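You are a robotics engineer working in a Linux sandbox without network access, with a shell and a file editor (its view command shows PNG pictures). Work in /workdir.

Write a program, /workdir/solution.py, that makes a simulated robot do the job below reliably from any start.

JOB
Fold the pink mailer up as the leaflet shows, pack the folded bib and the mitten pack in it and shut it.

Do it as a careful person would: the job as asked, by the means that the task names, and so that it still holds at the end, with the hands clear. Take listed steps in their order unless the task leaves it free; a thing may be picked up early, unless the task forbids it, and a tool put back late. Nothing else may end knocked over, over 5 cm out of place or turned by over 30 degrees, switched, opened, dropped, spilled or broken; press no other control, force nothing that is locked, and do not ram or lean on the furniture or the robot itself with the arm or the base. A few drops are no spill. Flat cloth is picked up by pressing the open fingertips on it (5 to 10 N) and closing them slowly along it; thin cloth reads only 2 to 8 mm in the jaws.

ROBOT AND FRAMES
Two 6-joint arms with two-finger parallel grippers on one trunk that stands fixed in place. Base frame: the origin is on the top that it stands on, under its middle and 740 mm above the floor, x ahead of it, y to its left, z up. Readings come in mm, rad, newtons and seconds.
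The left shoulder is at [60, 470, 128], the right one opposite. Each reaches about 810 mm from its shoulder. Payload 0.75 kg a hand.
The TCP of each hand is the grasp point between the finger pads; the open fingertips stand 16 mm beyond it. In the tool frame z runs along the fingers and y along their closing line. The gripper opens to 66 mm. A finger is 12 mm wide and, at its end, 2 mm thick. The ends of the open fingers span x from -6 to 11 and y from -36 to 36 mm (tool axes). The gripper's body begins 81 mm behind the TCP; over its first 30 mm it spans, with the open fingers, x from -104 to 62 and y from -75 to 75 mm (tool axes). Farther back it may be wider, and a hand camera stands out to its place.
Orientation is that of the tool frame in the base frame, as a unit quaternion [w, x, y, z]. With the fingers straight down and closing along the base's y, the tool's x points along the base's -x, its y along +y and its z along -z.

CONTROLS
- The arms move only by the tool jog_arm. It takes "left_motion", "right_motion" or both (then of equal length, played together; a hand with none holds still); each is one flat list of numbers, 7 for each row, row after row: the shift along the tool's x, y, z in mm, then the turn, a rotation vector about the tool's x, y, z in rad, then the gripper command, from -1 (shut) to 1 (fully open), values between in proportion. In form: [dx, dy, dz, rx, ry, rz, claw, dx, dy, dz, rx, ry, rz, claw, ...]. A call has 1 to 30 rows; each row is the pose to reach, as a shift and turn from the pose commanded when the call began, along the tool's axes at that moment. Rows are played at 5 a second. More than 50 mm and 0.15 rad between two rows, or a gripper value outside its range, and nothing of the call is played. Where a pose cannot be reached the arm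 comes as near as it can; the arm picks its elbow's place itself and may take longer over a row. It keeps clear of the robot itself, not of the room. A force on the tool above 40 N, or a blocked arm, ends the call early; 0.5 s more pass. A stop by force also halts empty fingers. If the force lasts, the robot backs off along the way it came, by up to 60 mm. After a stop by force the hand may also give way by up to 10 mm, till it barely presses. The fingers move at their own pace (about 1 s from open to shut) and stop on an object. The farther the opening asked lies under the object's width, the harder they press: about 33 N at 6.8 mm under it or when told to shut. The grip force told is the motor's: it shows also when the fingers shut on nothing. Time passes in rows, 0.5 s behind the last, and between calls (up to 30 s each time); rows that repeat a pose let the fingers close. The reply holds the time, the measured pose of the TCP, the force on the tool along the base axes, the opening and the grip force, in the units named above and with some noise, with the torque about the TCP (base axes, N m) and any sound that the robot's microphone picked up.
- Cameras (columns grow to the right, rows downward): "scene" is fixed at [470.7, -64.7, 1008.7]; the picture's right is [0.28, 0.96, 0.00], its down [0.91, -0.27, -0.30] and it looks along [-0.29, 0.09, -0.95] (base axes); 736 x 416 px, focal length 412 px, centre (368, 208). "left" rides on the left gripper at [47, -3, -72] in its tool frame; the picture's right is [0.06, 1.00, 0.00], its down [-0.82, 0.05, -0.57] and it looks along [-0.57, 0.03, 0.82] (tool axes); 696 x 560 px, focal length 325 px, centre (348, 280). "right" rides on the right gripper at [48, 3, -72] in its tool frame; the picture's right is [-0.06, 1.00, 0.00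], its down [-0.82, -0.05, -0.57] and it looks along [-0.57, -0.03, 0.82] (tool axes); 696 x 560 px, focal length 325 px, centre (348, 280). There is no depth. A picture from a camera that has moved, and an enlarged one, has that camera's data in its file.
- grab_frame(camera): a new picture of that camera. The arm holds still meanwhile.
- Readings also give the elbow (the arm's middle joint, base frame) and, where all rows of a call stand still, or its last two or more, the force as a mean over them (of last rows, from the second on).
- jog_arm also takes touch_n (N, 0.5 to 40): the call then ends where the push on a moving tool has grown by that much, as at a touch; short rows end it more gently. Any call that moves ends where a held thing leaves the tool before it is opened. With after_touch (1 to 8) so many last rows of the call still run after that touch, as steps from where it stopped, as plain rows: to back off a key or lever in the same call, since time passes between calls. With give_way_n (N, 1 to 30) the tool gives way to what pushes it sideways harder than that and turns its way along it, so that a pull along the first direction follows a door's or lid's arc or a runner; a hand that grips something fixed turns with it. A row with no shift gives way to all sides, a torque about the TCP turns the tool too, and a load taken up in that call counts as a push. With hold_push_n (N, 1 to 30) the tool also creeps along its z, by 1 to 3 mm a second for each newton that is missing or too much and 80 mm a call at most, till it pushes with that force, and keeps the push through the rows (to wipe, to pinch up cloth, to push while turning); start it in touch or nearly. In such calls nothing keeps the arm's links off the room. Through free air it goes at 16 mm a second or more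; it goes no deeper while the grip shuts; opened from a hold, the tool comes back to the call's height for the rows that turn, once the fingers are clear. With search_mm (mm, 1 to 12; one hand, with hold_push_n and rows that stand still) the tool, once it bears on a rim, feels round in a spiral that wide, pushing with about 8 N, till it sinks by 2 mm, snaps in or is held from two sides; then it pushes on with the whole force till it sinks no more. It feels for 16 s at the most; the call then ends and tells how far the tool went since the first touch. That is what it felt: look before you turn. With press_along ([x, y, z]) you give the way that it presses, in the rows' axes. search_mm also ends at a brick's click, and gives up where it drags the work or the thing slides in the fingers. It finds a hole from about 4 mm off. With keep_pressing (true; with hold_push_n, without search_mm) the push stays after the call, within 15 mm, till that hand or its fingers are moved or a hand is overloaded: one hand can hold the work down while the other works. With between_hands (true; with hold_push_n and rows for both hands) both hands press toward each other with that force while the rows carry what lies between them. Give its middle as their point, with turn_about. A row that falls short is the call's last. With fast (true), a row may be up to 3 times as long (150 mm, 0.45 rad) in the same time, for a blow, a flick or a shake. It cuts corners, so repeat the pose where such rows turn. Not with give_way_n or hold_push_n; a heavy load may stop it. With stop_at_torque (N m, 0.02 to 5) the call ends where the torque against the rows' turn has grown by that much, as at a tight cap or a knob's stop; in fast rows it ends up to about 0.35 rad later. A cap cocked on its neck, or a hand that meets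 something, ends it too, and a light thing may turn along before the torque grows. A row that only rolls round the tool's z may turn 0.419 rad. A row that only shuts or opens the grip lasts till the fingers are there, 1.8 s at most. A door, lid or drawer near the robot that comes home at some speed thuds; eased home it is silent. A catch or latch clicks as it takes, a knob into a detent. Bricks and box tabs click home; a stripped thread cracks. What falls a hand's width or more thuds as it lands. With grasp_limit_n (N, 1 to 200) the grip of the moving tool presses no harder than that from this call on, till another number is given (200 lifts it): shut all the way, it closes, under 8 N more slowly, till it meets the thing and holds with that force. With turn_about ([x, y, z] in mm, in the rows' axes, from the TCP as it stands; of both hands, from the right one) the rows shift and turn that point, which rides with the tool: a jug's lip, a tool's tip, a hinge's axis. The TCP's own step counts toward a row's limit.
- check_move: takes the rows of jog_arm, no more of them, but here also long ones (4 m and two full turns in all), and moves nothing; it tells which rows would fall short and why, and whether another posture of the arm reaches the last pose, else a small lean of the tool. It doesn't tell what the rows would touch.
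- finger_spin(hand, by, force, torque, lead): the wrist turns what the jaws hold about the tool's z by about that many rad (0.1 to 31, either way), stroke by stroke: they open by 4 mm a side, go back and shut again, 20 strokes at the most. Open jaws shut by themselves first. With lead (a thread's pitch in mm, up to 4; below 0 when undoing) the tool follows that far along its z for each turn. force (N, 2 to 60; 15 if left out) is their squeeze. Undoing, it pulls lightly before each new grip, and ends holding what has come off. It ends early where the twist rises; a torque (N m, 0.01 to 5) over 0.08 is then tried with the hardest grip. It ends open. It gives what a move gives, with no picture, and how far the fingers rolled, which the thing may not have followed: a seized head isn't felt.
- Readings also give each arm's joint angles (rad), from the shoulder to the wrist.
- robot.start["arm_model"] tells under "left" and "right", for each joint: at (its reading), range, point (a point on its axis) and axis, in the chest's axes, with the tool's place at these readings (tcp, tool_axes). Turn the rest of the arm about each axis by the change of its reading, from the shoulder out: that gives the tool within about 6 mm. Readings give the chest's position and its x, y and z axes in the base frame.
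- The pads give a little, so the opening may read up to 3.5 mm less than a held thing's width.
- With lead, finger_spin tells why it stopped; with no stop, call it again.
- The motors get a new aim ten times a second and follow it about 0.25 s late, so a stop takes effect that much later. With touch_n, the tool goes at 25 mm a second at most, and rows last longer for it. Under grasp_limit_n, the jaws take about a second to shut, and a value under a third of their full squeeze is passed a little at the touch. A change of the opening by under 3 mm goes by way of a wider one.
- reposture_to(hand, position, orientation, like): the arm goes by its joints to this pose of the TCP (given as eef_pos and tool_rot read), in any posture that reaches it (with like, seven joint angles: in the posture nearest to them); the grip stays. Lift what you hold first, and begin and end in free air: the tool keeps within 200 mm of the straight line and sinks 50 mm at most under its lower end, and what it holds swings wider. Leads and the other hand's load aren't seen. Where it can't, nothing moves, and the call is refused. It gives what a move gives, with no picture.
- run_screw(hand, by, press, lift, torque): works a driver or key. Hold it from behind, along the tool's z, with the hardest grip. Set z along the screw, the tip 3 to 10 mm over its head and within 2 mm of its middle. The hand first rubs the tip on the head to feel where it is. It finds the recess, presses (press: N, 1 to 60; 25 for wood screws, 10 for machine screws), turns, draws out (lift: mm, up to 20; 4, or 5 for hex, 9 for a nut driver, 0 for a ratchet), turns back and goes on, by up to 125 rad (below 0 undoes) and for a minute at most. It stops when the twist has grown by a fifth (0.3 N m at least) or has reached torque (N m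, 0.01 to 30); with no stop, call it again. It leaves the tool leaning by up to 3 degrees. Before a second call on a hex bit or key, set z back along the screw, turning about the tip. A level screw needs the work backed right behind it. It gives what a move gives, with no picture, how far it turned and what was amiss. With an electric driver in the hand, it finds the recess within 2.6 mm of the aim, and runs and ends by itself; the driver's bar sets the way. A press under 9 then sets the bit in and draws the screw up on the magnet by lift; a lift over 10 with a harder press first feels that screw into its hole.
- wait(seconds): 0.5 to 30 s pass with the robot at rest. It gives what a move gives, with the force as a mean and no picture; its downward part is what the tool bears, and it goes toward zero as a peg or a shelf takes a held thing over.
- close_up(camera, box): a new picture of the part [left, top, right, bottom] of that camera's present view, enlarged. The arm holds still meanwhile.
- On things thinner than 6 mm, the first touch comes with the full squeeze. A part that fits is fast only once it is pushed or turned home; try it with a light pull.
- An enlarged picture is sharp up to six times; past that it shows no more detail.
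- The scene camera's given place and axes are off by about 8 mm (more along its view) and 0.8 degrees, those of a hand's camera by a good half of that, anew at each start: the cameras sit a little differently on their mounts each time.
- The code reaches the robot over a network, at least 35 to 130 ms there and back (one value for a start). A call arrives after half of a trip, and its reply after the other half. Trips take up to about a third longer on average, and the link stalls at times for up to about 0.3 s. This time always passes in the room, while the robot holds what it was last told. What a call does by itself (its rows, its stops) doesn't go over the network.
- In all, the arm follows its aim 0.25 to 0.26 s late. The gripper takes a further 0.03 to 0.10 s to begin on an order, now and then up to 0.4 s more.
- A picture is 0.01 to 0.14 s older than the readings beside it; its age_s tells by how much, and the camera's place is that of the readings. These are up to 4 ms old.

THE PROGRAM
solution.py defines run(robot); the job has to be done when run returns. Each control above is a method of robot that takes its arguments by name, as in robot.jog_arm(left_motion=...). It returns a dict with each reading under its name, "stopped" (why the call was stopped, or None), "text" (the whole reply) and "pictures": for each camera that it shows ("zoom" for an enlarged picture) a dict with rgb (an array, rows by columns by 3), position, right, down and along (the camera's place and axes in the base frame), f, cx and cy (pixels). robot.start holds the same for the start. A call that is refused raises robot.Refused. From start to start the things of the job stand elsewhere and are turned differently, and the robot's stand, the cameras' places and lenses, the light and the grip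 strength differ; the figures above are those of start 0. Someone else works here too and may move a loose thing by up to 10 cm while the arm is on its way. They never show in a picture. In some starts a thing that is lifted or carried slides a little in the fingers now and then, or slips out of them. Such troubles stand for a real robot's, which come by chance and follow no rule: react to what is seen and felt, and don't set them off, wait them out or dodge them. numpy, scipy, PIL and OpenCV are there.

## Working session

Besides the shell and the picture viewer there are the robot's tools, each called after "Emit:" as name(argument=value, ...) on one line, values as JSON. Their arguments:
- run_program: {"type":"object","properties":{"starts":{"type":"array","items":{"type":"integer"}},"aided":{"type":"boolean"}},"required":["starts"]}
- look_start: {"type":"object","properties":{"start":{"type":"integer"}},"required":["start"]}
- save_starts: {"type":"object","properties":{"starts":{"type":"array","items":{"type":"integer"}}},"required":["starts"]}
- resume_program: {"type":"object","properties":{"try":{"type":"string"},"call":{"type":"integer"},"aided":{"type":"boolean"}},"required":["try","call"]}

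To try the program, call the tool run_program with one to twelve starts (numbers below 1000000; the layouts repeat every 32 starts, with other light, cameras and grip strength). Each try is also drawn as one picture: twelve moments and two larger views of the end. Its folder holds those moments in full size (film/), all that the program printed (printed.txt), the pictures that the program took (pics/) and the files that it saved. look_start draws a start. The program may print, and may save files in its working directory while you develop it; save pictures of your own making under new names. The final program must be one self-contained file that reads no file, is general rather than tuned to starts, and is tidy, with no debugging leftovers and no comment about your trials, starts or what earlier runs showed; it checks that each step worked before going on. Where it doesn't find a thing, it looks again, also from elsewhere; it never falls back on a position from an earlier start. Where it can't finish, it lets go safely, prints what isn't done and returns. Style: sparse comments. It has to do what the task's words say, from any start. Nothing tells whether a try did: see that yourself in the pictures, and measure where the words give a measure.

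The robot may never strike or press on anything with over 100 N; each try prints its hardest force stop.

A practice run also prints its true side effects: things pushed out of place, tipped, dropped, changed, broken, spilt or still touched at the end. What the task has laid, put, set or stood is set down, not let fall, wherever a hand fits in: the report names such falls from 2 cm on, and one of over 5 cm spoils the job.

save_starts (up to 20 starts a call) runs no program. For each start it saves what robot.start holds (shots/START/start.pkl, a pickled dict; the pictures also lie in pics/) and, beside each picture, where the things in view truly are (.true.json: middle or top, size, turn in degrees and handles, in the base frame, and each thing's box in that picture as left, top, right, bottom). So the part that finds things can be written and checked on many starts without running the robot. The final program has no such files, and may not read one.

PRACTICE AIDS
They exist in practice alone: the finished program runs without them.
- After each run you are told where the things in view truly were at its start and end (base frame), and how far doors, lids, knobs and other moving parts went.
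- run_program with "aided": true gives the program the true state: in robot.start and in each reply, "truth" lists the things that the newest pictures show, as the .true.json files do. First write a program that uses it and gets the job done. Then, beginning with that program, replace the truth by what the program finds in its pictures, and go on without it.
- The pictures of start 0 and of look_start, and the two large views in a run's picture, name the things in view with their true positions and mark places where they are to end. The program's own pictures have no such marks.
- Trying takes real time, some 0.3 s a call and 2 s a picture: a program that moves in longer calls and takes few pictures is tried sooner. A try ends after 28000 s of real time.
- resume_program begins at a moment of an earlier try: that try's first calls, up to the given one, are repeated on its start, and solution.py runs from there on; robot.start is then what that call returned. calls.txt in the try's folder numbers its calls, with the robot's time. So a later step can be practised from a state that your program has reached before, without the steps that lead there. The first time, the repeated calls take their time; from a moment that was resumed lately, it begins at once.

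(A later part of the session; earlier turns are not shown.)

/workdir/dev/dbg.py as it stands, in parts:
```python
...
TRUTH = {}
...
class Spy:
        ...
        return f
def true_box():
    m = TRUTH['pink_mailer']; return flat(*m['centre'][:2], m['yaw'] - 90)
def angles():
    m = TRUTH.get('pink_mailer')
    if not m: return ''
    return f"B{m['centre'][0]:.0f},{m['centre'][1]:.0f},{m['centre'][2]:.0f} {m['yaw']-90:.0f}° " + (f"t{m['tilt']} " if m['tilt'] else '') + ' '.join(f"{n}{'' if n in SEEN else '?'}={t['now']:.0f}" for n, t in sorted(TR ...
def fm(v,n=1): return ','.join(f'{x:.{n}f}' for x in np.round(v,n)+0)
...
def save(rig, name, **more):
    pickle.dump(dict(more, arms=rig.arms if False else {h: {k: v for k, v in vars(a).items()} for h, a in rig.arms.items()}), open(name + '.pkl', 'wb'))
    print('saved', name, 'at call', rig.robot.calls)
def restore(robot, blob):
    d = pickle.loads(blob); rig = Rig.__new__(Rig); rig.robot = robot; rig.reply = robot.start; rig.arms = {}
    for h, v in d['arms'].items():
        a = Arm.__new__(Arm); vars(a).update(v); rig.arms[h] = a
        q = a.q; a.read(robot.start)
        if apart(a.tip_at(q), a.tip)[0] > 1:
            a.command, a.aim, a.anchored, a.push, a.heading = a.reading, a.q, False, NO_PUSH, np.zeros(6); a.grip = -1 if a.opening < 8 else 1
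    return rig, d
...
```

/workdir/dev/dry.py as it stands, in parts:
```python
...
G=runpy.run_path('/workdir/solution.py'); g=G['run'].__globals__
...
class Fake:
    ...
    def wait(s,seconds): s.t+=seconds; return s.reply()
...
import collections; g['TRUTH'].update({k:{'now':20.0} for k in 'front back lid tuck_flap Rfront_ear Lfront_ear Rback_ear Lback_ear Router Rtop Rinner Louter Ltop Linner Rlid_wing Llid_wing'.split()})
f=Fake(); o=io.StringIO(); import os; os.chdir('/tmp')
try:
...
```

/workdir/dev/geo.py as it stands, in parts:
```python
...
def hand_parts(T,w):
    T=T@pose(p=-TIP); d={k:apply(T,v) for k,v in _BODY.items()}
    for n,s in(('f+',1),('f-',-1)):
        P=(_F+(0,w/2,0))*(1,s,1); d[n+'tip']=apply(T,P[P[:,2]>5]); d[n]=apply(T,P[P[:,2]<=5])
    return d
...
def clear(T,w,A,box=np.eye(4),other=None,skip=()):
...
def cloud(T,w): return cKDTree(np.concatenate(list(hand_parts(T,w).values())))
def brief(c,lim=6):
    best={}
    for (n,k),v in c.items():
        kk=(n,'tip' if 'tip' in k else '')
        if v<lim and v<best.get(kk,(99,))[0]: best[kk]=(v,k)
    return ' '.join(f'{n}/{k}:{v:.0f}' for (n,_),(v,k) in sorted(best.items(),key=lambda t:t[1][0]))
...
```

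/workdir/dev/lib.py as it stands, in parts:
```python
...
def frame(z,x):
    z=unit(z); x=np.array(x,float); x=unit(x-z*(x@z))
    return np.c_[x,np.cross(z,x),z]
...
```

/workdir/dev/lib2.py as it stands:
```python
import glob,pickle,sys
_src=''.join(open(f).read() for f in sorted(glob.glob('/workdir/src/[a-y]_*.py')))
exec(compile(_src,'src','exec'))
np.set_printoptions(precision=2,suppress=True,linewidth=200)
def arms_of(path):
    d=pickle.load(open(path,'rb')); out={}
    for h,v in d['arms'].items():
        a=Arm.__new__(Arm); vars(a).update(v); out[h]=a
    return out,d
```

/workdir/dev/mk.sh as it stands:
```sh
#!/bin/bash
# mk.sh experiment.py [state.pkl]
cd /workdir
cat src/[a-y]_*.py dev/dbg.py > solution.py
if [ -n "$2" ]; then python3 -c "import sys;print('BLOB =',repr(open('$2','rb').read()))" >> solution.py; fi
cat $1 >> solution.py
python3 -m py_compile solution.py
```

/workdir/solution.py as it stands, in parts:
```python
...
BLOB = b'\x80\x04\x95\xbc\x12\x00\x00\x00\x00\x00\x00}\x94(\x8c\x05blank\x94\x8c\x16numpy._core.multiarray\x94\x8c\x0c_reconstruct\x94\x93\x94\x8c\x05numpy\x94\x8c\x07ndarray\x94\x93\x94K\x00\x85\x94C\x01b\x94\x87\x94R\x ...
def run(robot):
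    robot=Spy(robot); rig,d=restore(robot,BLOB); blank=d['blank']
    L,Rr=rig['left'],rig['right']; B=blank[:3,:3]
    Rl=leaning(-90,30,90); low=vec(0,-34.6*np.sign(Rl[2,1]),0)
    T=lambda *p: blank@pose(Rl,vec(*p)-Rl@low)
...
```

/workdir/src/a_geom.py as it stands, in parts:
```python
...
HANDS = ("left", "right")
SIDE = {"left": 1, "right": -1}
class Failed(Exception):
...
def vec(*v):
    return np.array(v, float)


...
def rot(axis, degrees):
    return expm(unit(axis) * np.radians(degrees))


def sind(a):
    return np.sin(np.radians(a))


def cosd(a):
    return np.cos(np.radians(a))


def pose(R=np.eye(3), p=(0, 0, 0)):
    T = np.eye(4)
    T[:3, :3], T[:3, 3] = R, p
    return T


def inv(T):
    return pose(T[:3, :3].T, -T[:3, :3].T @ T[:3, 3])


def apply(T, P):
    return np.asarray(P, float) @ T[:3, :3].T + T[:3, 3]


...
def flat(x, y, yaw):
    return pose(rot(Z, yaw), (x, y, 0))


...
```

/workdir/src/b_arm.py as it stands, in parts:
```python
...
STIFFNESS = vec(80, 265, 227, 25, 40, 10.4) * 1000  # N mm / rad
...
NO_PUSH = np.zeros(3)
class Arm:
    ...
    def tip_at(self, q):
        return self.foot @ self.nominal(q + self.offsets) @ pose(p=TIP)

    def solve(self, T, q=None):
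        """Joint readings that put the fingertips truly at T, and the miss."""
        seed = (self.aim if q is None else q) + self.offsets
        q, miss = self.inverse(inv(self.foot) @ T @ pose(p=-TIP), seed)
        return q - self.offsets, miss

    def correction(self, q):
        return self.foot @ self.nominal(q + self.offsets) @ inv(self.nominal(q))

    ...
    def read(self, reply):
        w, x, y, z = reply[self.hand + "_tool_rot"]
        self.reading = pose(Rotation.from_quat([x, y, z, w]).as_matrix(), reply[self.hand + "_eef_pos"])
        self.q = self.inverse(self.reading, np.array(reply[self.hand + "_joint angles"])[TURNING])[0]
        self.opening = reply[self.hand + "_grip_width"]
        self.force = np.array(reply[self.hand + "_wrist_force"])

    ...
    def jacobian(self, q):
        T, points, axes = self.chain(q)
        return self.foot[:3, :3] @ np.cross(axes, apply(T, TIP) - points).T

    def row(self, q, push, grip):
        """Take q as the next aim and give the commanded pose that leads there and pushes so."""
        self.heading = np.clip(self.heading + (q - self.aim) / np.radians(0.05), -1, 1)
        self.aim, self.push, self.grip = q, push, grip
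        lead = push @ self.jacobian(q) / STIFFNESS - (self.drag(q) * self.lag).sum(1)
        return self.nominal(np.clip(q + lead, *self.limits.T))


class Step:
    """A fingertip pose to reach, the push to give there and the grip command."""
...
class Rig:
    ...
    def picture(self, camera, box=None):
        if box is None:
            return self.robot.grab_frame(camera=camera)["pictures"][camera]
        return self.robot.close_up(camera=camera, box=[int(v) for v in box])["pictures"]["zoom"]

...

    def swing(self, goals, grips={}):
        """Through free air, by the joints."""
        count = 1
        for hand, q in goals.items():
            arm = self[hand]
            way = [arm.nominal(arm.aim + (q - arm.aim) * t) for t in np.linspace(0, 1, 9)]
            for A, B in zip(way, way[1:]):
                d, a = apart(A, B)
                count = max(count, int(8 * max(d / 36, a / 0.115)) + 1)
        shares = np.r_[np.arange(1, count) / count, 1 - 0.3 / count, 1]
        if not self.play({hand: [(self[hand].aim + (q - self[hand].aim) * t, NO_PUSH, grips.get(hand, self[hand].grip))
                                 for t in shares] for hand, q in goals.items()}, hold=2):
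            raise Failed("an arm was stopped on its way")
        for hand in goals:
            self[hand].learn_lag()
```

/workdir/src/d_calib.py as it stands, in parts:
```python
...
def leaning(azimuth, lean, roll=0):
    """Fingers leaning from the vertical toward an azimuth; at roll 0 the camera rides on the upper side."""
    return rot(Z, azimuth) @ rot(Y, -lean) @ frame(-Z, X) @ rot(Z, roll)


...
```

```bash
cd /workdir; python3 - <<'E'
import re
s=open('src/b_arm.py').read()
s=s.replace('''    def correction(self, q):''','''    def posture(self, T):
        """Joint readings for T with the elbow up and the wrist unflipped."""
        for roll in (0, 2, -2):
            q, miss = self.solve(T, np.r_[self.zero[:3], 0, 1.2, roll])
            if miss < 1 and q[4] > 0 and abs(q[3]) < 2:
                return q
        raise Failed(f"the {self.hand} hand cannot reach {np.round(T[:3, 3])}")

    def correction(self, q):''')
open('src/b_arm.py','w').write(s)
E
cat >> dev/geo.py <<'E'
def qs(arm,T):
    try: return np.round(np.degrees(arm.posture(T))).astype(int)
    except Failed: return None
E
cat > dev/g3.py <<'E'
exec(open('/workdir/dev/lib2.py').read()); exec(open('/workdir/dev/geo.py').read())
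box=flat(190,0,0)
arms,d=arms_of('dev/s4.pkl'); L=arms['left']; Rr=arms['right']
print(np.degrees(L.limits).round().tolist())
def wallpt(th,r,y,off): return vec(-54-r*cosd(th)-off*sind(th),y,1.3+r*sind(th)-off*cosd(th))
def place(th,R,w,r,y):
    n=vec(-sind(th),0,-cosd(th)); s=np.sign(R[:,1]@n); T=pose(R,wallpt(th,r,y,1.2)-R@vec(0,s*w/2,0))
    P=np.r_[tuple(v for k,v in hand_parts(T,w).items() if k.startswith('f+' if s>0 else 'f-'))]
    d=P-wallpt(th,0,0,1.2); rr=d@vec(-cosd(th),0,sind(th)); on=(P[:,1]<85.5)&(rr<63)
    T[:3,3]+=n*max(0,-(d@n)[on].min()); return T
H=box@pose(leaning(150,45,-90),(5,50,3)); print('holder',qs(Rr,H)); hc=cloud(H,0)
for th,az,lean,w in ((0,-90,55,66),(15,-90,58,66),(30,-92,62,66),(45,-92,66,55),(60,-90,68,45),(75,-85,68,35),(90,-85,66,30),(105,-90,64,25),(115,-95,60,25)):
    z=leaning(az,lean)[:,2]; h=vec(-cosd(th),0,sind(th)); R=frame(z,-h); T=box@place(th,R,w,40,76)
    c=clear(T,w,dict(back=th,Rback_ear=40),box,hc)
    print(th,np.round((inv(box)@T)[:3,3]),brief({k:v for k,v in c.items() if k[0] not in('Rback_ear','back','lid')},14),qs(L,T),'|',brief(clear(H,0,dict(back=th),box),10))
for th in(65,90,120,148):
  out=[]
  for az in(-35,-45,-55,-65,-75):
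   for lean in(35,45,55,62,68):
    for roll in(-135,-90,-45,45,90,135,180):
      R=leaning(az,lean,roll); T=box@pose(R,wallpt(th,48,62,1.2+4.5))
      c=clear(T,0,dict(back=th,Rback_ear=15),box); m=min(v for (n,k),v in c.items() if not(n=='back' and 'tip' in k))
      if m>2.5: out.append((round(m),az,lean,roll))
  print(th,sorted(out,reverse=True)[:25])
E
python3 dev/g3.py
```

```text
[[-175.0, 175.0], [-104.0, 70.0], [2.0, 178.0], [-175.0, 175.0], [-105.0, 126.0], [-175.0, 175.0]]
holder [ 58  45  73  51  72 -22]
0 [-94.  57.  22.] table/f-tip:-6 table/f-:-3 None | base/f-tip:-1 table/f-tip:2 base/f-:5 table/f-:8
15 [-87.  59.  33.] table/f-tip:3 table/f-:5 Rlid_wing/f-:12 None | base/f-tip:-1 table/f-tip:2 base/f-:5 table/f-:8
30 [-76.  62.  43.] Rlid_wing/f-:9 table/f-tip:13 table/f-:14 None | base/f-tip:-1 table/f-tip:2 base/f-:5 table/f-:8
45 [-66.  67.  46.] Rlid_wing/f-:7 None | base/f-tip:-1 table/f-tip:2 base/f-:5 table/f-:8
60 [-57.  72.  46.] Rlid_wing/f-:4 None | base/f-tip:-1 table/f-tip:2 base/f-:5 table/f-:8
75 [-49.  76.  44.] Rlid_wing/f-:3 None | base/f-tip:-1 table/f-tip:2 base/f-:5 table/f-:8
90 [-40.  77.  41.] Rlid_wing/f-:5 None | base/f-tip:-1 table/f-tip:2 base/f-:5 table/f-:8
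105 [-33.  78.  37.] Rlid_wing/f-:5 Rinner/cam:14 Rlid_wing/f-tip:14 None | base/f-tip:-1 table/f-tip:2 base/f-:5 table/f-:8
115 [-27.  78.  33.] Rlid_wing/f-:5 Rlid_wing/f-tip:14 None | base/f-tip:-1 lid/rail:1 table/f-tip:2 base/f-:5 table/f-:8 tuck_flap/rail:9
65 []
90 [(9, -35, 68, -135), (8, -35, 62, 45), (8, -35, 62, -135), (7, -35, 68, 135), (7, -35, 62, -45), (7, -35, 55, 45), (7, -35, 55, -135), (6, -35, 68, 90), (6, -35, 62, 135), (5, -35, 62, 90), (5, -35, 55, -45), (5, -35, 45, 45), (5, -35, 45, -135), (5, -45, 68, 180), (5, -45, 68, -90), (5, -45, 68, -135), (5, -45, 62, 45), (5, -45, 62, -135), (5, -45, 55, -135), (4, -35, 68, 45), (4, -35, 68, -45), (4, -35, 55, 135), (4, -35, 55, 90), (4, -45, 68, 90), (4, -45, 68, 45)]
120 [(11, -35, 55, -135), (11, -35, 45, -135), (10, -35, 68, 180), (10, -35, 68, 135), (10, -35, 68, -135), (10, -35, 62, 180), (10, -35, 62, 135), (10, -35, 62, 90), (10, -35, 62, 45), (10, -35, 62, -135), (10, -35, 55, 45), (10, -35, 45, 45), (10, -35, 35, 45), (10, -35, 35, -135), (9, -35, 68, 90), (9, -35, 55, 180), (9, -35, 55, 135), (9, -35, 55, 90), (9, -45, 62, 180), (8, -35, 45, 180), (8, -35, 45, 135), (8, -35, 45, 90), (8, -45, 68, 180), (8, -45, 62, -45), (8, -45, 62, -135)]
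148 [(13, -35, 45, -135), (13, -35, 35, 45), (13, -35, 35, -135), (12, -35, 45, 45), (12, -45, 45, -135), (12, -45, 35, 45), (12, -45, 35, -135), (11, -35, 55, 135), (11, -35, 45, 90), (11, -45, 45, 45), (11, -55, 35, -135), (10, -35, 55, 180), (10, -35, 55, -135), (10, -35, 45, 180), (10, -35, 45, 135), (10, -35, 35, 180), (10, -35, 35, 135), (10, -35, 35, 90), (10, -45, 55, 135), (10, -45, 55, -45), (10, -45, 45, 180), (10, -45, 45, 135), (10, -45, 45, 90), (10, -45, 45, -45), (10, -45, 45, -90)]
```

```bash
cd /workdir; cat > dev/g3.py <<'E'
exec(open('/workdir/dev/lib2.py').read()); exec(open('/workdir/dev/geo.py').read())
box=flat(190,0,0)
arms,d=arms_of('dev/s4.pkl'); L=arms['left']; Rr=arms['right']
def wallpt(th,r,y,off): return vec(-54-r*cosd(th)-off*sind(th),y,1.3+r*sind(th)-off*cosd(th))
def place(th,R,w,r,y):
    n=vec(-sind(th),0,-cosd(th)); s=np.sign(R[:,1]@n); T=pose(R,wallpt(th,r,y,1.2)-R@vec(0,s*w/2,0))
    P=np.r_[tuple(v for k,v in hand_parts(T,w).items() if k.startswith('f+' if s>0 else 'f-'))]
    d=P-wallpt(th,0,0,1.2); rr=d@vec(-cosd(th),0,sind(th)); on=(P[:,1]<85.5)&(rr<63)
    T[:3,3]+=n*max(0,-(d@n)[on].min()); return T
H=box@pose(leaning(140,45,-90),(-5,35,3)); print('holder',qs(Rr,H)); hc=cloud(H,0)
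for up,w,r in((1,66,38),(-1,50,40)):
  for th,az,lean,tc in ((15,-90,58,10),(30,-92,62,25),(45,-92,63,40),(60,-90,62,55),(75,-85,60,70),(90,-85,58,85),(105,-85,55,95),(115,-85,55,100)):
    if up<0: tc=min(tc,55); lean=max(lean,min(66,lean+12)) if th>20 else lean
    z=leaning(az,lean)[:,2]; h=vec(-cosd(tc),0,sind(tc)); R=frame(z,up*h); T=box@place(th,R,w,r,76)
    c=clear(T,w,dict(back=th,Rback_ear=40),box,hc)
    print(th,np.round((inv(box)@T)[:3,3]),brief({k:v for k,v in c.items() if k[0] not in('Rback_ear','back','lid')},14),qs(L,T),'|',brief({k:v for k,v in clear(H,0,dict(back=th),box).items() if k[0] not in('base','table')},10))
E
python3 dev/g3.py
```

```text
holder [ 58  37  87  56  61 -22]
15 [-88.  59.  32.] table/f+tip:2 table/f+:4 Router/f+:12 None | 
30 [-77.  61.  42.] table/f+tip:12 table/f+:12 None | 
45 [-64.  63.  49.] Rlid_wing/f+:12 None | 
60 [-50.  66.  51.] Rlid_wing/f+:7 Rinner/bracket:13 None | 
75 [-35.  72.  49.] Rlid_wing/cam:4 Rinner/bracket:11 table/bracket:12 None | 
90 [-23.  77.  42.] Rlid_wing/cam:-3 table/bracket:12 None | 
105 [-13.  81.  36.] Rlid_wing/cam:-15 table/bracket:13 None | 
115 [-8. 83. 31.] Rlid_wing/cam:-10 table/bracket:8 None | lid/rail:-13 tuck_flap/rail:7
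15 [-91.  63.  26.] table/f-tip:3 table/f-:5 Rlid_wing/f-:12 None | 
30 [-81.  66.  38.] table/rail:6 Rlid_wing/f-:11 table/f-tip:13 None | 
45 [-70.  67.  45.] Rlid_wing/f-:7 None | 
60 [-57.  70.  48.] Rlid_wing/f-:3 None | 
75 [-48.  71.  53.] Rlid_wing/f-:11 None | 
90 [-38.  71.  55.] Rlid_wing/f+:11 None | 
105 [-29.  71.  55.] Rlid_wing/f+:-14 None | 
115 [-22.  71.  54.] Rlid_wing/f+:-26 Rlid_wing/f+tip:9 None | lid/rail:-13 tuck_flap/rail:7
```

```bash
cd /workdir; python3 - <<'E'
s=open('src/b_arm.py').read()
s=s.replace('''        """Joint readings for T with the elbow up and the wrist unflipped."""
        for roll in (0, 2, -2):
            q, miss = self.solve(T, np.r_[self.zero[:3], 0, 1.2, roll])
            if miss < 1 and q[4] > 0 and abs(q[3]) < 2:
                return q
        raise Failed(f"the {self.hand} hand cannot reach {np.round(T[:3, 3])}")
''','''        """Joint readings for T with the forearm rolled least."""
        found = [self.solve(T, np.r_[self.zero[:3], 0, bend, roll]) for bend in (1.2, -0.6) for roll in (0, 2, -2)]
        found = [q for q, miss in found if miss < 1]
        if not found:
            raise Failed(f"the {self.hand} hand cannot reach {np.round(T[:3, 3])}")
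        return min(found, key=lambda q: abs(q[3]))
''')
open('src/b_arm.py','w').write(s)
E
python3 dev/g3.py | cut -c1-120; cat > /tmp/t.py <<'E'
exec(open('/workdir/dev/lib2.py').read()); exec(open('/workdir/dev/geo.py').read())
arms,d=arms_of('dev/s4.pkl'); L=arms['left']
print(L.points, L.home[:3,3], L.zero)
for p in((95,135,3),(95,76,40),(280,135,3),(280,60,30),(190,220,3),(190,85,30),(140,135,3),(330,135,3)):
    print(p,[ (l,qs(L,pose(leaning(-90,l,90),p))[3:5].tolist()) for l in(0,20,35,55,65)])
E
python3 /tmp/t.py
```

```text
holder [ 58  37  87  56  61 -22]
15 [-88.  59.  32.] table/f+tip:2 table/f+:4 Router/f+:12 [ 78   8 147 -16 -34 106] | 
30 [-77.  61.  42.] table/f+tip:12 table/f+:12 [ 74   8 148 -24 -41 124] | 
45 [-64.  63.  49.] Rlid_wing/f+:12 [ 70   7 148 -28 -42 140] | 
60 [-50.  66.  51.] Rlid_wing/f+:7 Rinner/bracket:13 [ 69   6 148 -29 -40 155] | 
75 [-35.  72.  49.] Rlid_wing/cam:4 Rinner/bracket:11 table/bracket:12 [ 69   5 148 -23 -36 169] | 
90 [-23.  77.  42.] Rlid_wing/cam:-3 table/bracket:12 [  66    5  147  -28  -34 -171] | 
105 [-13.  81.  36.] Rlid_wing/cam:-15 table/bracket:13 [  64    6  146  -34  -31 -155] | 
115 [-8. 83. 31.] Rlid_wing/cam:-10 table/bracket:8 [  63    7  146  -35  -32 -149] | lid/rail:-13 tuck_flap/rail:7
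15 [-91.  63.  26.] table/f-tip:3 table/f-:5 Rlid_wing/f-:12 [ 80   9 148 -12 -36 -76] | 
30 [-81.  66.  38.] table/rail:6 Rlid_wing/f-:11 table/f-tip:13 [ 75  11 151 -19 -50 -60] | 
45 [-70.  67.  45.] Rlid_wing/f-:7 [ 72   9 150 -23 -48 -44] | 
60 [-57.  70.  48.] Rlid_wing/f-:3 [ 70   8 150 -23 -47 -29] | 
75 [-48.  71.  53.] Rlid_wing/f-:11 [ 72   7 151 -15 -45 -32] | 
90 [-38.  71.  55.] Rlid_wing/f+:11 [ 70   6 150 -18 -44 -31] | 
105 [-29.  71.  55.] Rlid_wing/f+:-14 [ 67   7 149 -21 -45 -29] | 
115 [-22.  71.  54.] Rlid_wing/f+:-26 Rlid_wing/f+tip:9 [ 66   7 149 -23 -45 -28] | lid/rail:-13 tuck_flap/rail:7
[[ 60.  470.   80.1]
 [ 60.  470.  128.1]
 [141.1 369.3 405.3]
 [264.9 215.3 435.9]
 [326.9 138.3 451.2]
 [325.4 140.1 346.5]] [324.2 141.7 251.5] [0.89 0.24 1.18 0.   1.75 0.89]
(95, 135, 3) [(0, [1, 48]), (20, [8, 21]), (35, [-77, -7]), (55, [-15, -44]), (65, [-13, -68])]
(95, 76, 40) [(0, [1, 59]), (20, [5, 32]), (35, [24, 10]), (55, [-16, -28]), (65, [-12, -48])]
(280, 135, 3) [(0, [1, 54]), (20, [25, 33]), (35, [64, 27]), (55, [-73, -45]), (65, [-65, -58])]
(280, 60, 30) [(0, [1, 65]), (20, [18, 40]), (35, [49, 27]), (55, [-74, -37]), (65, [-60, -49])]
(190, 220, 3) [(0, [1, 45]), (20, [28, 26]), (35, [77, 24]), (55, [-68, -52]), (65, [-66, -67])]
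(190, 85, 30) [(0, [1, 59]), (20, [15, 33]), (35, [53, 18]), (55, [-52, -35]), (65, [-41, -51])]
(140, 135, 3) [(0, [1, 49]), (20, [16, 23]), (35, [87, 11]), (55, [-33, -44]), (65, [-30, -65])]
(330, 135, 3) [(0, [2, 57]), (20, [25, 37]), (35, [58, 32]), (55, [-83, -47]), (65, [-74, -58])]
```

```bash
cd /workdir; for r in 019 020 021 022; do echo == $r; tail -n 14 runs/${r}_start4/printed.txt | cut -c1-260; done
```

```text
== 019
f3 pre0 v5 y134.8 [134.8,0.6] [130.1,10.6] ear 0.7 B193,-14,2 2° Rf
f1.5 pre1 v15 y134.6 [134.7,-0.3] [134.8,0.3 0.1] [131.7,10.2] ear 0.2 B193,-14,2 2° 
20 78.8,126.5,18.4 e -1.3,-5.1,1.6 F 0,0,-3 B193,-14,2 2° Rfront_ear=1
35 78.3,122.6,28.8 e -1.7,-3.0,0.1 F 0,0,-4 B193,-14,2 2° Rfront_ear=1
50 78.0,115.7,37.3 e -2.1,-1.2,-1.2 F -2,4,0 B193,-14,2 2° Rfront_ear=1
off 79.9,150.4,30.5 e -0.3,0.5,0.6 F 1,-1,3 B193,-14,2 2° Rfront_ear=1
20 78.4,126.5,17.9 e -1.6,-5.0,1.1 F 0,0,-3 B193,-14,2 2° Rfront_ear=1
35 77.8,122.9,28.8 e -2.4,-2.6,0.0 F 0,1,-4 B193,-14,2 2° Rfront_ear=1
50 78.2,115.7,36.5 e -1.8,-0.9,-1.9 F -2,4,0 B193,-14,2 2° Rfront_ear=1
off 80.7,151.1,30.1 e 0.6,1.0,0.1 F 0,-1,2 B193,-14,2 2° Rfront_ear=1
20 78.2,126.6,18.1 e -1.8,-4.8,1.2 F 1,-1,-3 B193,-14,2 2° Rfront_ear=1
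35 78.2,122.5,28.0 e -1.9,-2.9,-0.8 F 1,0,-5 B193,-14,2 2° Rfront_ear=1
50 78.6,115.6,37.2 e -1.4,-1.0,-1.2 F -3,5,-1 B193,-14,2 2° Rfront_ear=1
off 80.5,150.7,30.7 e 0.4,0.7,0.7 F 0,0,3 B193,-14,2 2° Rfront_ear=1
== 020
50 67.4,114.8,34.3 e -4.6,-3.4,-4.0 F -3,4,0 B192,-13,2 2° 
off 71.3,149.8,29.9 e -0.7,-0.2,-0.1 F 0,-2,3 B192,-13,2 2° 
10 71.7,134.4,4.5 e 0.3,-0.4,-4.1 F 0,13,-3 B193,-14,2 2° Rfront_ear=6
20 69.6,123.8,18.4 e -2.2,-8.6,1.9 F 1,1,-3 B193,-14,2 2° 
35 66.4,117.6,28.2 e -5.7,-8.7,-0.1 F 0,0,-3 B193,-14,2 2° 
50 66.4,114.0,34.0 e -5.7,-3.7,-4.3 F -2,5,0 B193,-14,2 2° 
off 71.2,149.4,31.0 e -0.8,-0.6,1.0 F 0,-1,2 B193,-14,2 2° 
10 72.2,133.9,4.6 e 0.6,-0.3,-4.1 F 1,15,-3 B193,-14,2 1° Rfront_ear=6
20 72.4,132.2,14.0 e 1.0,0.2,-3.3 F -1,14,-1 B193,-14,2 1° Rfront_ear=16
35 72.3,126.3,26.7 e 0.8,0.4,-2.0 F -1,13,3 B193,-14,2 1° Rfront_ear=33
50 72.4,120.9,33.9 e 0.8,3.5,-5.0 F -3,14,8 B193,-14,2 1° Rfront_ear=44
off 72.7,149.7,29.8 e 0.6,-0.3,-0.2 F 0,0,1 B193,-14,2 1° Rfront_ear=19
under 94.9,101.1,2.5 e -0.2,1.1,-0.5 F -2,4,2 B193,-14,2 1° Rfront_ear=24
   STOP stopped in row 7 (left hand): the force on the tool changed by as much as was asked; the commanded pose now lies on the row's line, as far along as th
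== 021
-90 20 90 g1 d2 y135.5 z-0.5 f11[-1.0,6.5 7.5° F15,-3] f8[-1.1,7.9 9.0° F10,-2] f6[-1.3,8.5 10.1° F8,-4] f4[-1.6,9.8 11.4° F5,-3] f2[-3.4,11.3 0.0° F0,-4] B193,-14,2 2° 
-90 20 90 g1 d7 y134.8 z-0.7 f11[-0.9,6.2 7.0° F15,-4] f8[-1.2,9.2 10.1° F10,-3] f6[-1.6,10.1 11.6° F8,-2] f4[-1.8,10.3 11.9° F5,-1] f2[-4.3,12.3 0.0° F0,-4] B193,-14,2 1° 
-90 35 90 g1 d2 y134.0 z-0.0 f11[-1.0,7.8 7.5° F11,-4] f8[-1.3,8.6 8.3° F9,-2] f6[-1.3,8.8 8.7° F7,-1] f4[-1.4,9.6 9.2° F4,-3] f2[-1.5,9.8 9.5° F2,-2] f1[-1.7,9.9 9.8° F2,0] B193,-14,2 1° Rf
-90 50 90 g1 d2 y133.2 z1.3 f11[-1.4,10.0 11.5° F11,-2] f8[-1.5,9.9 11.3° F10,0] f6[-1.6,9.8 11.2° F8,-2] f4[-1.5,10.0 11.3° F7,-2] f2[-1.2,10.2 11.6° F2,-3] f1[-2.2,11.2 0.0° F0,-3] B194,-14,2 1° 
-65 35 90 g1 d2 y136.6 z-0.5 f11[-0.7,6.9 6.8° F13,-2] f8[-12.3,15.8 0.2° F1,-4] B194,-14,2 1° 
-115 35 90 g1 d2 y134.6 z-0.1 f11[-1.2,8.9 10.6° F13,-3] f8[-10.2,15.0 0.0° F0,-2] B194,-14,2 1° 
-90 30 90 g-1 d2 y127.3 z4.5 f11[-11.7,15.9 0.0° F0,-4] B194,-14,2 1° 
-90 25 0 g-1 d2 y129.5 z3.2 f11[-13.4,17.1 0.0° F0,-4] B194,-14,2 1° 
-90 5 90 g1 d2 y133.4 z-0.6 f11[-0.5,4.1 4.6° F16,-4] f8[-0.7,7.0 7.9° F13,-3] f6[-0.9,8.9 10.0° F10,-3] f4[-1.1,10.4 11.8° F7,-3] f2[-1.0,10.9 11.9° F5,-2] f1[-1.2,10.9 12.2° F1,-2] B195,-14,2 0° Rf
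saved end at call 74
== 022
under 84.6,120.1,2.0 e -0.5,0.2,-0.9 F -2,4,2 B193,-14,2 1° Rfront_ear=25
60 85.5,109.9,37.1 e 0.7,1.1,-1.4 F -3,5,-1 B193,-14,2 1° Rfront_ear=60
rel 85.0,130.4,7.1 e 0.0,-0.3,0.0 F 0,-1,3 B193,-14,2 1° Rfront_ear=28
90 85.7,89.5,43.7 e 0.8,2.4,-1.6 F -3,6,0 B193,-14,2 1° Rfront_ear=89
rel 84.8,130.4,7.0 e -0.3,-0.3,-0.2 F -1,-1,3 B193,-14,2 1° Rfront_ear=52
120 85.5,65.4,39.4 e 0.5,0.6,-1.0 F -4,7,1 B193,-14,2 1° Rfront_ear=120
rel 84.9,120.8,29.1 e -0.1,-0.7,-0.1 F 3,-5,-1 B193,-14,2 1° Rfront_ear=61
150 85.7,49.0,25.1 e 0.8,1.1,0.2 F -3,6,2 B193,-14,2 1° Rfront_ear=148
rel 85.0,102.7,43.1 e -0.2,0.1,-0.6 F 2,-5,0 B193,-14,2 1° Rfront_ear=77
165 85.9,41.3,15.5 e 0.9,-1.6,1.2 F -1,3,4 B193,-14,2 1° Rfront_ear=164
rel 86.2,91.4,46.4 e 1.1,0.4,-0.5 F 3,-5,-2 B193,-14,2 1° Rfront_ear=86
wait 86.2,91.4,46.4 e 1.1,0.4,-0.5 F 3,-5,-2 B193,-14,2 1° Rfront_ear=86
wait 86.2,91.4,46.4 e 1.1,0.4,-0.5 F 3,-5,-2 B193,-14,2 1° Rfront_ear=86
saved end at call 19
```

```bash
cd /workdir; cat > dev/g4.py <<'E'
exec(open('/workdir/dev/lib2.py').read()); exec(open('/workdir/dev/geo.py').read())
box=flat(190,0,0)
arms,d=arms_of('dev/s4.pkl'); L=arms['left']; Rr=arms['right']
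out=[]
for az in(110,125,140,155):
  for lean in(40,45,50):
    for roll in(-135,-110,-90,-60,0,60,90,110,135,180):
      H=box@pose(leaning(az,lean,roll),(20,50,3.5)); c=clear(H,0,{},box)
      if min(v for (n,k),v in c.items() if k not in('f+','f-','f+tip','f-tip'))<3: continue
      q=qs(Rr,H)
      if q is None: continue
      for th in range(110,160,3):
        c=clear(H,0,dict(back=th),box)
        if min(v for (n,k),v in c.items() if n in('back','lid','tuck_flap','Llid_wing','Lback_ear','Rlid_wing'))<5: break
      out.append((th-3,az,lean,roll,q.tolist()))
for o in sorted(out,reverse=True)[:12]: print(o)
def wallpt(th,r,y,off): return vec(-54-r*cosd(th)-off*sind(th),y,1.3+r*sind(th)-off*cosd(th))
def touch(th,R,r,y):
    n=vec(-sind(th),0,-cosd(th)); T=pose(R,wallpt(th,r,y,1.2)); P=np.r_[tuple(v for k,v in hand_parts(T,0).items() if k[0]=='f')]
    d=P-wallpt(th,0,0,1.2); rr=d@vec(-cosd(th),0,sind(th)); on=(P[:,1]<85.5)&(rr<63); o=max(0,-(d@n)[on].min()); T[:3,3]+=n*o; return T,o
for az,lean,roll in((-40,62,-135),(-45,62,-135),(-50,62,-135),(-45,66,-150),(-45,66,-120),(-45,68,180),(-45,62,45),(-45,50,-135),(-55,45,-135)):
  for th in(62,70,100,148):
      T,o=touch(th,leaning(az,lean,roll),48,62); T=box@T
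      print(az,lean,roll,th,round(o,1),brief({k:v for k,v in clear(T,0,dict(back=th,Rback_ear=15),box).items() if k[0]!='back'},8),qs(L,T))
E
python3 dev/g4.py
```

```text
(125, 155, 50, -60, [55, 51, 64, 53, 81, 5])
(122, 155, 50, 90, [55, 50, 66, 53, 80, 154])
(122, 155, 50, 60, [55, 50, 66, 53, 80, 124])
(122, 155, 50, -90, [55, 51, 64, 53, 81, -25])
(122, 155, 50, -110, [55, 51, 64, 53, 81, -45])
(122, 155, 50, -135, [55, 51, 64, 53, 81, -70])
(122, 155, 45, 0, [56, 49, 65, 48, 79, 67])
(122, 155, 45, -60, [57, 49, 64, 48, 79, 7])
(122, 140, 45, 0, [56, 41, 80, 55, 64, 70])
(119, 155, 50, 110, [55, 50, 66, 53, 80, 174])
(119, 155, 45, 60, [57, 48, 66, 49, 78, 126])
(119, 155, 45, -90, [57, 49, 64, 48, 79, -23])
-40 62 -135 62 2.8 Rlid_wing/rail:-8 lid/f+:-2 lid/f+tip:1 Rback_ear/f+:2 tuck_flap/bracket:7 [109  17 132 -90  55  97]
-40 62 -135 70 1.9 Rlid_wing/rail:-2 lid/f+tip:1 lid/f+:1 Rback_ear/f+:3 [107  16 132  89 -56 -83]
-40 62 -135 100 2.9  [103  14 133  86 -54 -83]
-40 62 -135 148 3.8  [ 96  17 135  76 -52 -77]
-45 62 -135 62 2.9 Rlid_wing/rail:-8 lid/f+:-2 lid/f+tip:1 Rback_ear/f+:1 tuck_flap/bracket:7 [107  15 135  83 -54 -81]
-45 62 -135 70 2.0 Rlid_wing/rail:-5 lid/f+tip:1 lid/f+:1 Rback_ear/f+:2 [106  14 135  83 -53 -81]
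-45 62 -135 100 3.3 Rback_ear/f+:7 [101  12 136  79 -51 -81]
-45 62 -135 148 4.0  [ 94  16 138  68 -49 -74]
-50 62 -135 62 4.3 Rlid_wing/rail:-9 lid/f+:-2 Rback_ear/f+:0 lid/f+tip:1 tuck_flap/bracket:8 [106  13 138  76 -51 -78]
-50 62 -135 70 2.8 Rlid_wing/rail:-5 Rback_ear/f+:0 lid/f+:1 lid/f+tip:2 [104  12 138  75 -50 -78]
-50 62 -135 100 3.6 Rback_ear/f+:5 [ 99  11 139  71 -48 -78]
-50 62 -135 148 4.1  [ 92  14 140  59 -47 -70]
-45 66 -150 62 4.1 Rlid_wing/rail:-7 lid/f+:-2 lid/f+tip:1 Rback_ear/f+:4 [109  17 136  80 -59 -60]
-45 66 -150 70 2.7 lid/f+:1 lid/f+tip:1 Rlid_wing/f+:2 Rback_ear/f+:4 [107  16 136  79 -58 -61]
-45 66 -150 100 2.7 Rback_ear/f+:7 lid/f+tip:7 [102  15 137  74 -56 -60]
-45 66 -150 148 4.0 table/cam:7 [ 95  18 139  64 -54 -54]
-45 66 -120 62 3.6 Rlid_wing/rail:-7 Rback_ear/f+:0 lid/f+:2 lid/f+tip:4 [109  17 135  80 -59 -90]
-45 66 -120 70 3.2 Rback_ear/f+:2 Rlid_wing/rail:3 lid/f+:3 lid/f+tip:5 [107  17 136  79 -58 -91]
-45 66 -120 100 3.9 Rback_ear/f+:7 [103  15 137  75 -56 -90]
-45 66 -120 148 4.2 table/rail:0 Rback_ear/f-:8 [ 96  18 138  64 -54 -84]
-45 68 180 62 6.7 Rlid_wing/f+:-7 lid/f+:0 lid/f+tip:4 Rback_ear/f+:5 Rlid_wing/f+tip:8 [109  19 136  79 -61 -28]
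-45 68 180 70 4.6 Rlid_wing/f+:-1 lid/f+:-0 lid/f+tip:3 Rback_ear/f+:5 Rlid_wing/f+tip:8 [108  18 136  77 -60 -28]
-45 68 180 100 1.9 lid/f+tip:4 lid/f+:5 Rlid_wing/f+:6 [103  16 138  72 -58 -28]
-45 68 180 148 4.3 Rback_ear/f+:6 table/cam:7 [ 96  19 139  63 -57 -22]
-45 62 45 62 2.8 Rlid_wing/rail:-10 lid/f-:-2 Rback_ear/f-:1 lid/f-tip:1 [107  15 136  83 -54 101]
-45 62 45 70 2.0 Rlid_wing/rail:-7 Rback_ear/f-:1 lid/f-:1 lid/f-tip:2 [106  14 136  82 -53 100]
-45 62 45 100 3.3 Rback_ear/f-:6 [101  13 137  78 -51 100]
-45 62 45 148 4.0 table/bracket:1 [ 94  16 138  67 -49 107]
-45 50 -135 62 5.4 Rlid_wing/f+:-16 tuck_flap/bracket:-14 lid/f+:-13 Rback_ear/f+:0 lid/f+tip:1 [103  10 131 -80  40  80]
-45 50 -135 70 3.6 Rlid_wing/rail:-11 lid/f+:-6 lid/f+tip:1 Rback_ear/f+:1 tuck_flap/bracket:7 [102   9 131 -80  40  78]
-45 50 -135 100 2.9 Rback_ear/f+:6 lid/f+:7 lid/f+tip:7 [ 97   8 132 -83  37  77]
-45 50 -135 148 3.1  [ 90  11 133  86 -35 -96]
-55 45 -135 62 11.0 Rlid_wing/f+:-17 tuck_flap/bracket:-14 lid/f+:-13 Rback_ear/f+:-0 lid/f+tip:6 [ 99   6 133 -80  29  69]
-55 45 -135 70 9.2 Rlid_wing/rail:-14 lid/f+:-7 Rback_ear/f+:1 tuck_flap/bracket:3 lid/f+tip:6 [ 98   5 133 -79  28  67]
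-55 45 -135 100 3.6 Rlid_wing/rail:1 lid/f+:4 Rback_ear/f+:4 lid/f+tip:6 [ 92   4 133 -80  25  63]
-55 45 -135 148 3.3  [  85    7  134   86  -22 -108]
```

```bash
cd /workdir; python3 - <<'E'
s=open('src/b_arm.py').read()
s=s.replace('''    def row(self, q, push, grip):''','''    def shortfall(self):
        """The push that would make up for how far the fingertips lag behind their aim."""
        J = self.jacobian(self.aim)
        return np.linalg.solve(J / STIFFNESS @ J.T + 0.3 * np.eye(3), (self.target - self.tip)[:3, 3])

    def row(self, q, push, grip):''')
s=s.replace('''    def swing(self, goals, grips={}):''','''    def follow(self, hand, steps, speed=50, extra=NO_PUSH, most=8):
        """Step by step against a load, adding the push that proves to be missing."""
        for step in steps:
            if not self.move(speed, **{hand: [Step(step.T, step.push + extra, step.grip)]}):
                raise Failed("the card jammed")
            note(self, "follow", hand, extra)
            extra = extra + 0.8 * self[hand].shortfall()
            extra *= min(1, most / np.linalg.norm(extra))
        return extra

    def swing(self, goals, grips={}):''')
open('src/b_arm.py','w').write(s)
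E
cat > src/e_card.py <<'E'


# ---------------------------------------------------------------- the mailer

HINGE, SKIN = 1.3, 1.2  # height of the creases' axes and half the card's thickness


def both_sides(half):
    return half + [(x, -y) for x, y in half[::-1]]


WALL = both_sides([(54, 85), (117, 85)])
EAR = [(57.7, 85), (57.7, 131), (61.6, 135), (99.2, 135), (113.5, 110), (115, 85)]
OUTER = [(-55.5, 88.3), (-55.5, 151.2), (55.5, 151.2), (55.5, 88.3)]
TOP = [(-51, 151.2), (-51, 158.1), (51, 158.1), (51, 151.2)]
INNER = [(-51, 158.1), (-48.3, 219.7), (48.3, 219.7), (51, 158.1)]
LID = both_sides([(116.7, 77), (222.5, 77)])
WING = [(120, 77.2), (125, 95), (140.4, 113.8), (164.8, 131.5), (197, 131.7), (216.5, 77.2)]
FLAP = both_sides([(222.5, 73), (262, 72), (276, 63), (279.7, 52)])


def crease_x(x, angle):
    return pose(p=(x, 0, HINGE)) @ pose(rot(-Y, angle)) @ pose(p=(-x, 0, -HINGE))


def crease_y(y, angle):
    return pose(p=(0, y, HINGE)) @ pose(rot(X, angle)) @ pose(p=(0, -y, -HINGE))


def wall(angle):
    return crease_x(54, angle)


def ear(wall_angle, angle):
    return wall(wall_angle) @ crease_y(84.9, angle)


def inside(outline, points):
    corners = np.array(outline, "f4")
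    return np.array([cv2.pointPolygonTest(corners, (float(x), float(y)), False) >= 0 for x, y in points[:, :2]])


_T = np.linspace(0, 1, 48)[:, None]
FINGER = np.concatenate([vec(x0, y0, 0) * (1 - _T) + vec(x1, y1, -70) * _T
                         for x0, x1 in ((-5.5, -34.5), (5.5, 25.5)) for y0, y1 in ((0, 5), (2, 30))])


def grip_for(opening):
    return min(1.0, opening / 33 - 1)


def fingertip(R, point, finger=NO_PUSH, opening=66):
    """Pose with the inner edge of one fingertip at a point: that of the finger lying toward a direction."""
    return pose(R, vec(*point) - R[:, 1] * np.sign(R[:, 1] @ finger) * (opening + 1.2) / 2)


def against(panel, outline, R, spot, finger=NO_PUSH, opening=0):
    """Pose in which a finger (or both, if shut) just touches a panel's underside, its tip at a spot of it."""
    under = -panel[:3, 2]
    tip = apply(panel, (*spot, HINGE - SKIN))
    side = np.sign(R[:, 1] @ finger)
    points = np.concatenate([FINGER * (1, s, 1) for s in ([side] if side else [1, -1])])
    points = apply(inv(panel) @ pose(R, tip), points)
    depth = points[inside(outline, points), 2].max(initial=HINGE - SKIN) - HINGE + SKIN
    return fingertip(R, tip + depth * under, finger, opening)


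class Corner:
    """The mailer's axes mirrored so that the chosen end lies at +x and the chosen hand's side at +y."""

    def __init__(self, job, hand, end=1):
        self.job, self.rig, self.hand, self.end = job, job.rig, hand, end
        self.other = HANDS[hand == "left"]
        self.mirror = np.diag([end, SIDE[hand], 1, 1.0])
        self.flip = np.diag([1, end * SIDE[hand], 1, 1.0])

    def world(self, T):
        return self.job.base @ self.mirror @ T @ self.flip

    def local(self, T):
        return self.mirror @ inv(self.job.base) @ T @ self.flip

    def step(self, T, push=NO_PUSH, opening=None):
        return Step(self.world(T), (self.job.base @ self.mirror)[:3, :3] @ push,
                    None if opening is None else grip_for(opening))

    def move(self, speed, *steps, hand=None, **options):
        steps = [step if isinstance(step, Step) else self.step(step) for step in steps]
        if not self.rig.move(speed, options=options, **{hand or self.hand: steps}):
            raise Failed("a hand met something")

    def go(self, T, opening, hand=None):
        hand = hand or self.hand
        self.rig.swing({hand: self.rig[hand].posture(self.world(T))}, {hand: grip_for(opening)})

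    def hold(self, R, x, y, force=16, height=25):
        """The other hand presses the card onto the table."""
        self.go(pose(R, (x, y, height)), 0, self.other)
        T = pose(R, (x, y, 3.5))
        self.move(40, T, self.step(T, -force * Z), hand=self.other)

    def let_go(self, *shifts):
        T = self.local(self.rig[self.other].target)
        self.move(90, T, *[pose(p=shift) @ T for shift in shifts], hand=self.other)
E
cat > src/f_fold.py <<'E'


# ---------------------------------------------------------------- folding

WALL_SPRING, EAR_SPRING = 2.5, 0.85  # N mm per degree, folded slowly


def pry(c, R, x, edge, length, lift):
    """Lift a flat flap by pushing on its edge toward its crease and carrying that edge upward."""
    def at(y, z):
        return fingertip(R, (x, y, z), -Z)

    c.go(at(edge + 12, 25), 66)
    c.move(40, at(edge + 8, 7), at(edge + 6, 1.5), c.step(at(edge + 6, 1.5), -2 * Z))
    c.move(15, c.step(at(edge, 1.5), vec(0, -5, -2)), c.step(at(edge, 1.5), vec(0, -11, -2)))
    start = c.local(c.rig[c.hand].tip)[:3, 3] - at(0, 0)[:3, 3]
    note(c.rig, "pry", c.hand, start)

    def arc(a):
        out = vec(0, cosd(a), sind(a))
        return c.step(at(*(start + length * (out - Y))[1:]), -12 * out)

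    c.move(15, *[arc(a) for a in np.linspace(0, lift, 6)])
    note(c.rig, "pried", c.hand)
    c.job.robot.wait(seconds=1.5)
    end = c.local(c.rig[c.hand].target)
    c.move(50, end, pose(p=(0, 10, 3)) @ end, pose(p=(0, 25, 0)) @ end)


def fork(angle, azimuth, lean):
    """Fingers from the side, the lower one flat under a wall at this angle."""
    return frame(leaning(azimuth, lean)[:, 2], -wall(angle)[:3, 0])


def wall_push(angle, spot):
    return wall(angle)[:3, 2] * WALL_SPRING * angle / (spot[0] - 54)


def raise_wall(c, top):
    """With the ear pried up: slide a finger under it and on under the wall, and turn the wall up."""
    opening, spot = 36, (95, 75)
    R = fork(0, -90, 55)

    def at(y, z):
        return fingertip(R, (spot[0], y, z), -Z, opening)

    c.move(60, c.step(at(148, 25), opening=opening), at(145, 3.5))
    c.move(25, at(93, 3.5), touch_n=12)
    note(c.rig, "under", c.hand)
    c.move(30, c.step(at(92, 15), 1.5 * Z))
    steps = []
    for a in np.linspace(22, top, round((top - 22) / 16) + 1):
        R = fork(a - 8, np.interp(a, (30, 80), (-89, -95)), np.interp(a, (10, 55, 90, 120), (55, 66, 66, 62)))
        panel = wall(a)
        steps.append(c.step(against(panel, WALL, R, spot, -panel[:3, 2], opening), wall_push(a, spot)))
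    extra = c.rig.follow(c.hand, steps)
    c.rig.follow(c.hand, steps[-1:] * 3, extra=extra)
    back = [Step(step.T) for step in steps[:len(steps) // 2 - 2:-1]]
    c.move(70, *back)
    T = c.local(back[-1].T)
    c.move(90, pose(p=(0, 80, 25)) @ T)
    note(c.rig, "raised", c.hand)


def overfold_wall(c, y, azimuth, start, top, leave):
    spot = (102, y)

    def at(a):
        R = leaning(azimuth, np.interp(a, (90, 150), (66, 58)), 135)
        return against(wall(a), WALL, R, spot)

    def pushing(a):
        return c.step(at(a), wall_push(a, spot) * np.interp(a, (start, top), (0, 1)) ** 0.5)

    near = pose(p=-12 * wall(start)[:3, 2]) @ at(start)
    away = near @ pose(p=(0, 0, -50))
    c.go(pose(p=(0, 50, 20)) @ away, 0)
    c.move(90, away, near)
    extra = c.rig.follow(c.hand, [pushing(a) for a in np.linspace(start, 124, 6)[1:]])
    c.let_go(*leave)
    note(c.rig, "left", c.hand)
    c.rig.follow(c.hand, [pushing(a) for a in (136, top, top, top, top, top)], extra=extra)
    c.move(70, *[at(a) for a in np.linspace(top, 76, 6)], at(76) @ pose(p=(0, 0, -50)))
    note(c.rig, "overfolded", c.hand)
E
cat >> dev/dbg.py <<'E'
JOB = [None]
def note(rig, tag, hand=None, more=None):
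    box = JOB[0].base if JOB[0] else np.eye(4)
    o = f"#{rig.robot.calls} {tag}"
    if hand:
        a = rig[hand]; T = inv(box) @ a.tip; G = inv(box) @ a.target
        o += f" {hand[0]} {fm(G[:3,3],0)} e {fm(T[:3,3]-G[:3,3],0)} P {fm(box[:3,:3].T@a.push,0)}" + (f" w{a.opening:.0f}" if 0.5<a.opening<65 else '')
    if more is not None and tag != 'follow': o += ' ' + fm(more)
    now = angles().split(); print(o, '|', ' '.join(w for w in now if w not in PREV)); PREV[:] = now
PREV = []
class Job:
    def __init__(s, robot, rig, base): s.robot, s.rig, s.base = robot, rig, base; JOB[0] = s
def resume(robot):
    robot = Spy(robot); rig, d = restore(robot, BLOB); job = Job(robot, rig, d['blank']); job.bias = d.get('bias'); return job
def relook(job):
    if 'centre' not in TRUTH.get('pink_mailer', {}): return
    if job.bias is None: job.bias = job.base @ inv(true_box())
    job.base = job.bias @ true_box()
def keep(job, name): save(job.rig, name, blank=job.base, bias=job.bias)
E
sed -i "s/^def true_box():/def true_box():/" dev/dbg.py
cat > dev/e18.py <<'E'
def run(robot):
    job=resume(robot); rig=job.rig; rig.picture('scene'); relook(job)
    c=Corner(job,'left',-1)
    c.hold(leaning(90,35,90),76,-20)
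    pry(c,fork(0,-90,50),76,135,50,45); note(rig,'off')
    c.let_go((0,0,20)); relook(job)
    c.hold(leaning(25,50,60),-25,45,18); keep(job,'a1')
    raise_wall(c,118); rig.picture('scene'); relook(job); keep(job,'a2')
    overfold_wall(c,62,-135,68,148,[(0,0,3),(-70,-30,10),(-130,-80,20)]); keep(job,'a3')
    job.robot.wait(seconds=3); note(rig,'end')
E
dev/mk.sh dev/e18.py dev/s4.pkl; python3 dev/dry.py
```

```text
dry ok 41 moves 100 s
```

```bash
cd /workdir; python3 - <<'E'
s=open('dev/dry.py').read()
s=s.replace("f=Fake();","""GEO=dict(g); exec(open('/workdir/dev/geo.py').read(),GEO); WARN=[]
_p=g['Rig'].play
def audit(s,tracks,*a,**k):
    import inspect; swing=inspect.stack()[1].function=='swing'; worst={}; n=max(map(len,tracks.values()))
    box=g['JOB'][0].base if g['JOB'][0] else np.eye(4); A=g['ASSUME'] if swing else {}
    for i in sorted(set(list(range(0,n,2))+[n-1])):
        P={h:(s[h].tip_at(tracks[h][min(i,len(tracks[h])-1)][0]),33*(1+tracks[h][min(i,len(tracks[h])-1)][2])) if h in tracks else (s[h].target,33*(1+s[h].grip)) for h in s.arms}
        for h in tracks:
            o=[x for x in P if x!=h][0]; c=GEO['clear'](*P[h],A,box,GEO['cloud'](*P[o]),skip=() if swing else tuple(GEO['panels']({})))
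            for kk,v in c.items():
                if (swing or kk[1][0]!='f' or kk[0]!='table'): worst[kk]=min(v,worst.get(kk,99))
    b=GEO['brief'](worst,4)
    j5=[np.degrees(t[0][3:5]) for h in tracks for t in tracks[h]]
    if not swing and min(abs(j[1]) for j in j5)<18: b+=f' j5={min(abs(j[1]) for j in j5):.0f}'
    if b: WARN.append(f"#{s.robot.calls+1} {'swing' if swing else 'move'} {list(tracks)} {b}")
    return _p(s,tracks,*a,**k)
g['Rig'].play=audit
f=Fake();""")
s+="print('\\n'.join(WARN))\n"
open('dev/dry.py','w').write(s)
E
cat >> dev/dbg.py <<'E'
ASSUME = {}
E
sed -i "s/keep(job,'a2')/keep(job,'a2'); ASSUME.update(back=70,Rback_ear=20)/" dev/e18.py
dev/mk.sh dev/e18.py dev/s4.pkl; time python3 dev/dry.py 1 | cut -c1-150
```

```text
dry ok 41 moves 100 s
#9 pry l -76,113,27 e -3,-12,10 P 0,-11,-2 3.1,123.2,11.9 | 
#10 pried l -76,87,73 e -2,-1,-1 P 0,-8,-8 | 
#12 off | 
saved a1 at call 15
#17 under l -95,82,19 e -1,-1,0 P 0,0,0 w36 | 
#19 follow l -91,65,26 e 3,-3,2 P 1,0,1 w36 | 
#20 follow l -81,67,37 e 4,0,4 P 1,2,2 w36 | 
#21 follow l -68,70,45 e 5,1,-2 P 1,0,0 w36 | 
#22 follow l -54,72,48 e 5,1,2 P 1,-1,0 w36 | 
#23 follow l -41,75,46 e 5,2,-4 P 1,-2,-3 w36 | 
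#24 follow l -29,77,40 e 4,1,-4 P 1,-2,-3 w36 | 
#25 follow l -19,80,32 e 2,2,-5 P 0,0,-3 w36 | 
#26 follow l -19,80,32 e 0,0,-2 P 0,0,0 w36 | 
#27 follow l -19,80,32 e 1,0,-1 P -1,1,1 w36 | 
#28 follow l -19,80,32 e 2,0,-1 P 0,2,1 w36 | 
#30 raised l -68,150,70 e 1,1,0 P 0,0,0 w36 | 
saved a2 at call 31
#34 follow l -67,62,48 e 6,1,3 P 2,0,0 | 
#35 follow l -58,62,49 e 4,2,1 P 1,-1,-1 | 
#36 follow l -49,62,49 e 3,2,-1 P 1,-1,-3 | 
#37 follow l -40,62,47 e 3,2,-2 P 1,-2,-3 | 
#38 follow l -31,62,44 e 1,2,-3 P 1,-2,-4 | 
#39 left l -31,62,44 e 1,2,-3 P 1,-2,-4 | 
#40 follow l -23,62,38 e 0,2,-7 P 1,-2,-5 | 
#41 follow l -16,62,31 e -2,0,-5 P 0,-1,-3 | 
#42 follow l -16,62,31 e 0,0,-2 P 0,0,-1 | 
#43 follow l -16,62,31 e 0,0,-1 P 0,1,0 | 
#44 follow l -16,62,31 e 1,1,-1 P 0,1,0 | 
#45 follow l -16,62,31 e 1,1,-1 P 0,1,0 | 
#46 overfolded l -101,94,67 e -1,1,2 P 0,0,0 | 
saved a3 at call 46
#47 end | 

#4 move ['right']  j5=11
#10 move ['left']  j5=10
#12 move ['left']  j5=10
#13 move ['right']  j5=11
#16 move ['left']  j5=15
#32 swing ['left'] table/f-tip:-36 table/f-:-26
real	0m5.314s
user	0m5.407s
sys	0m0.145s
```

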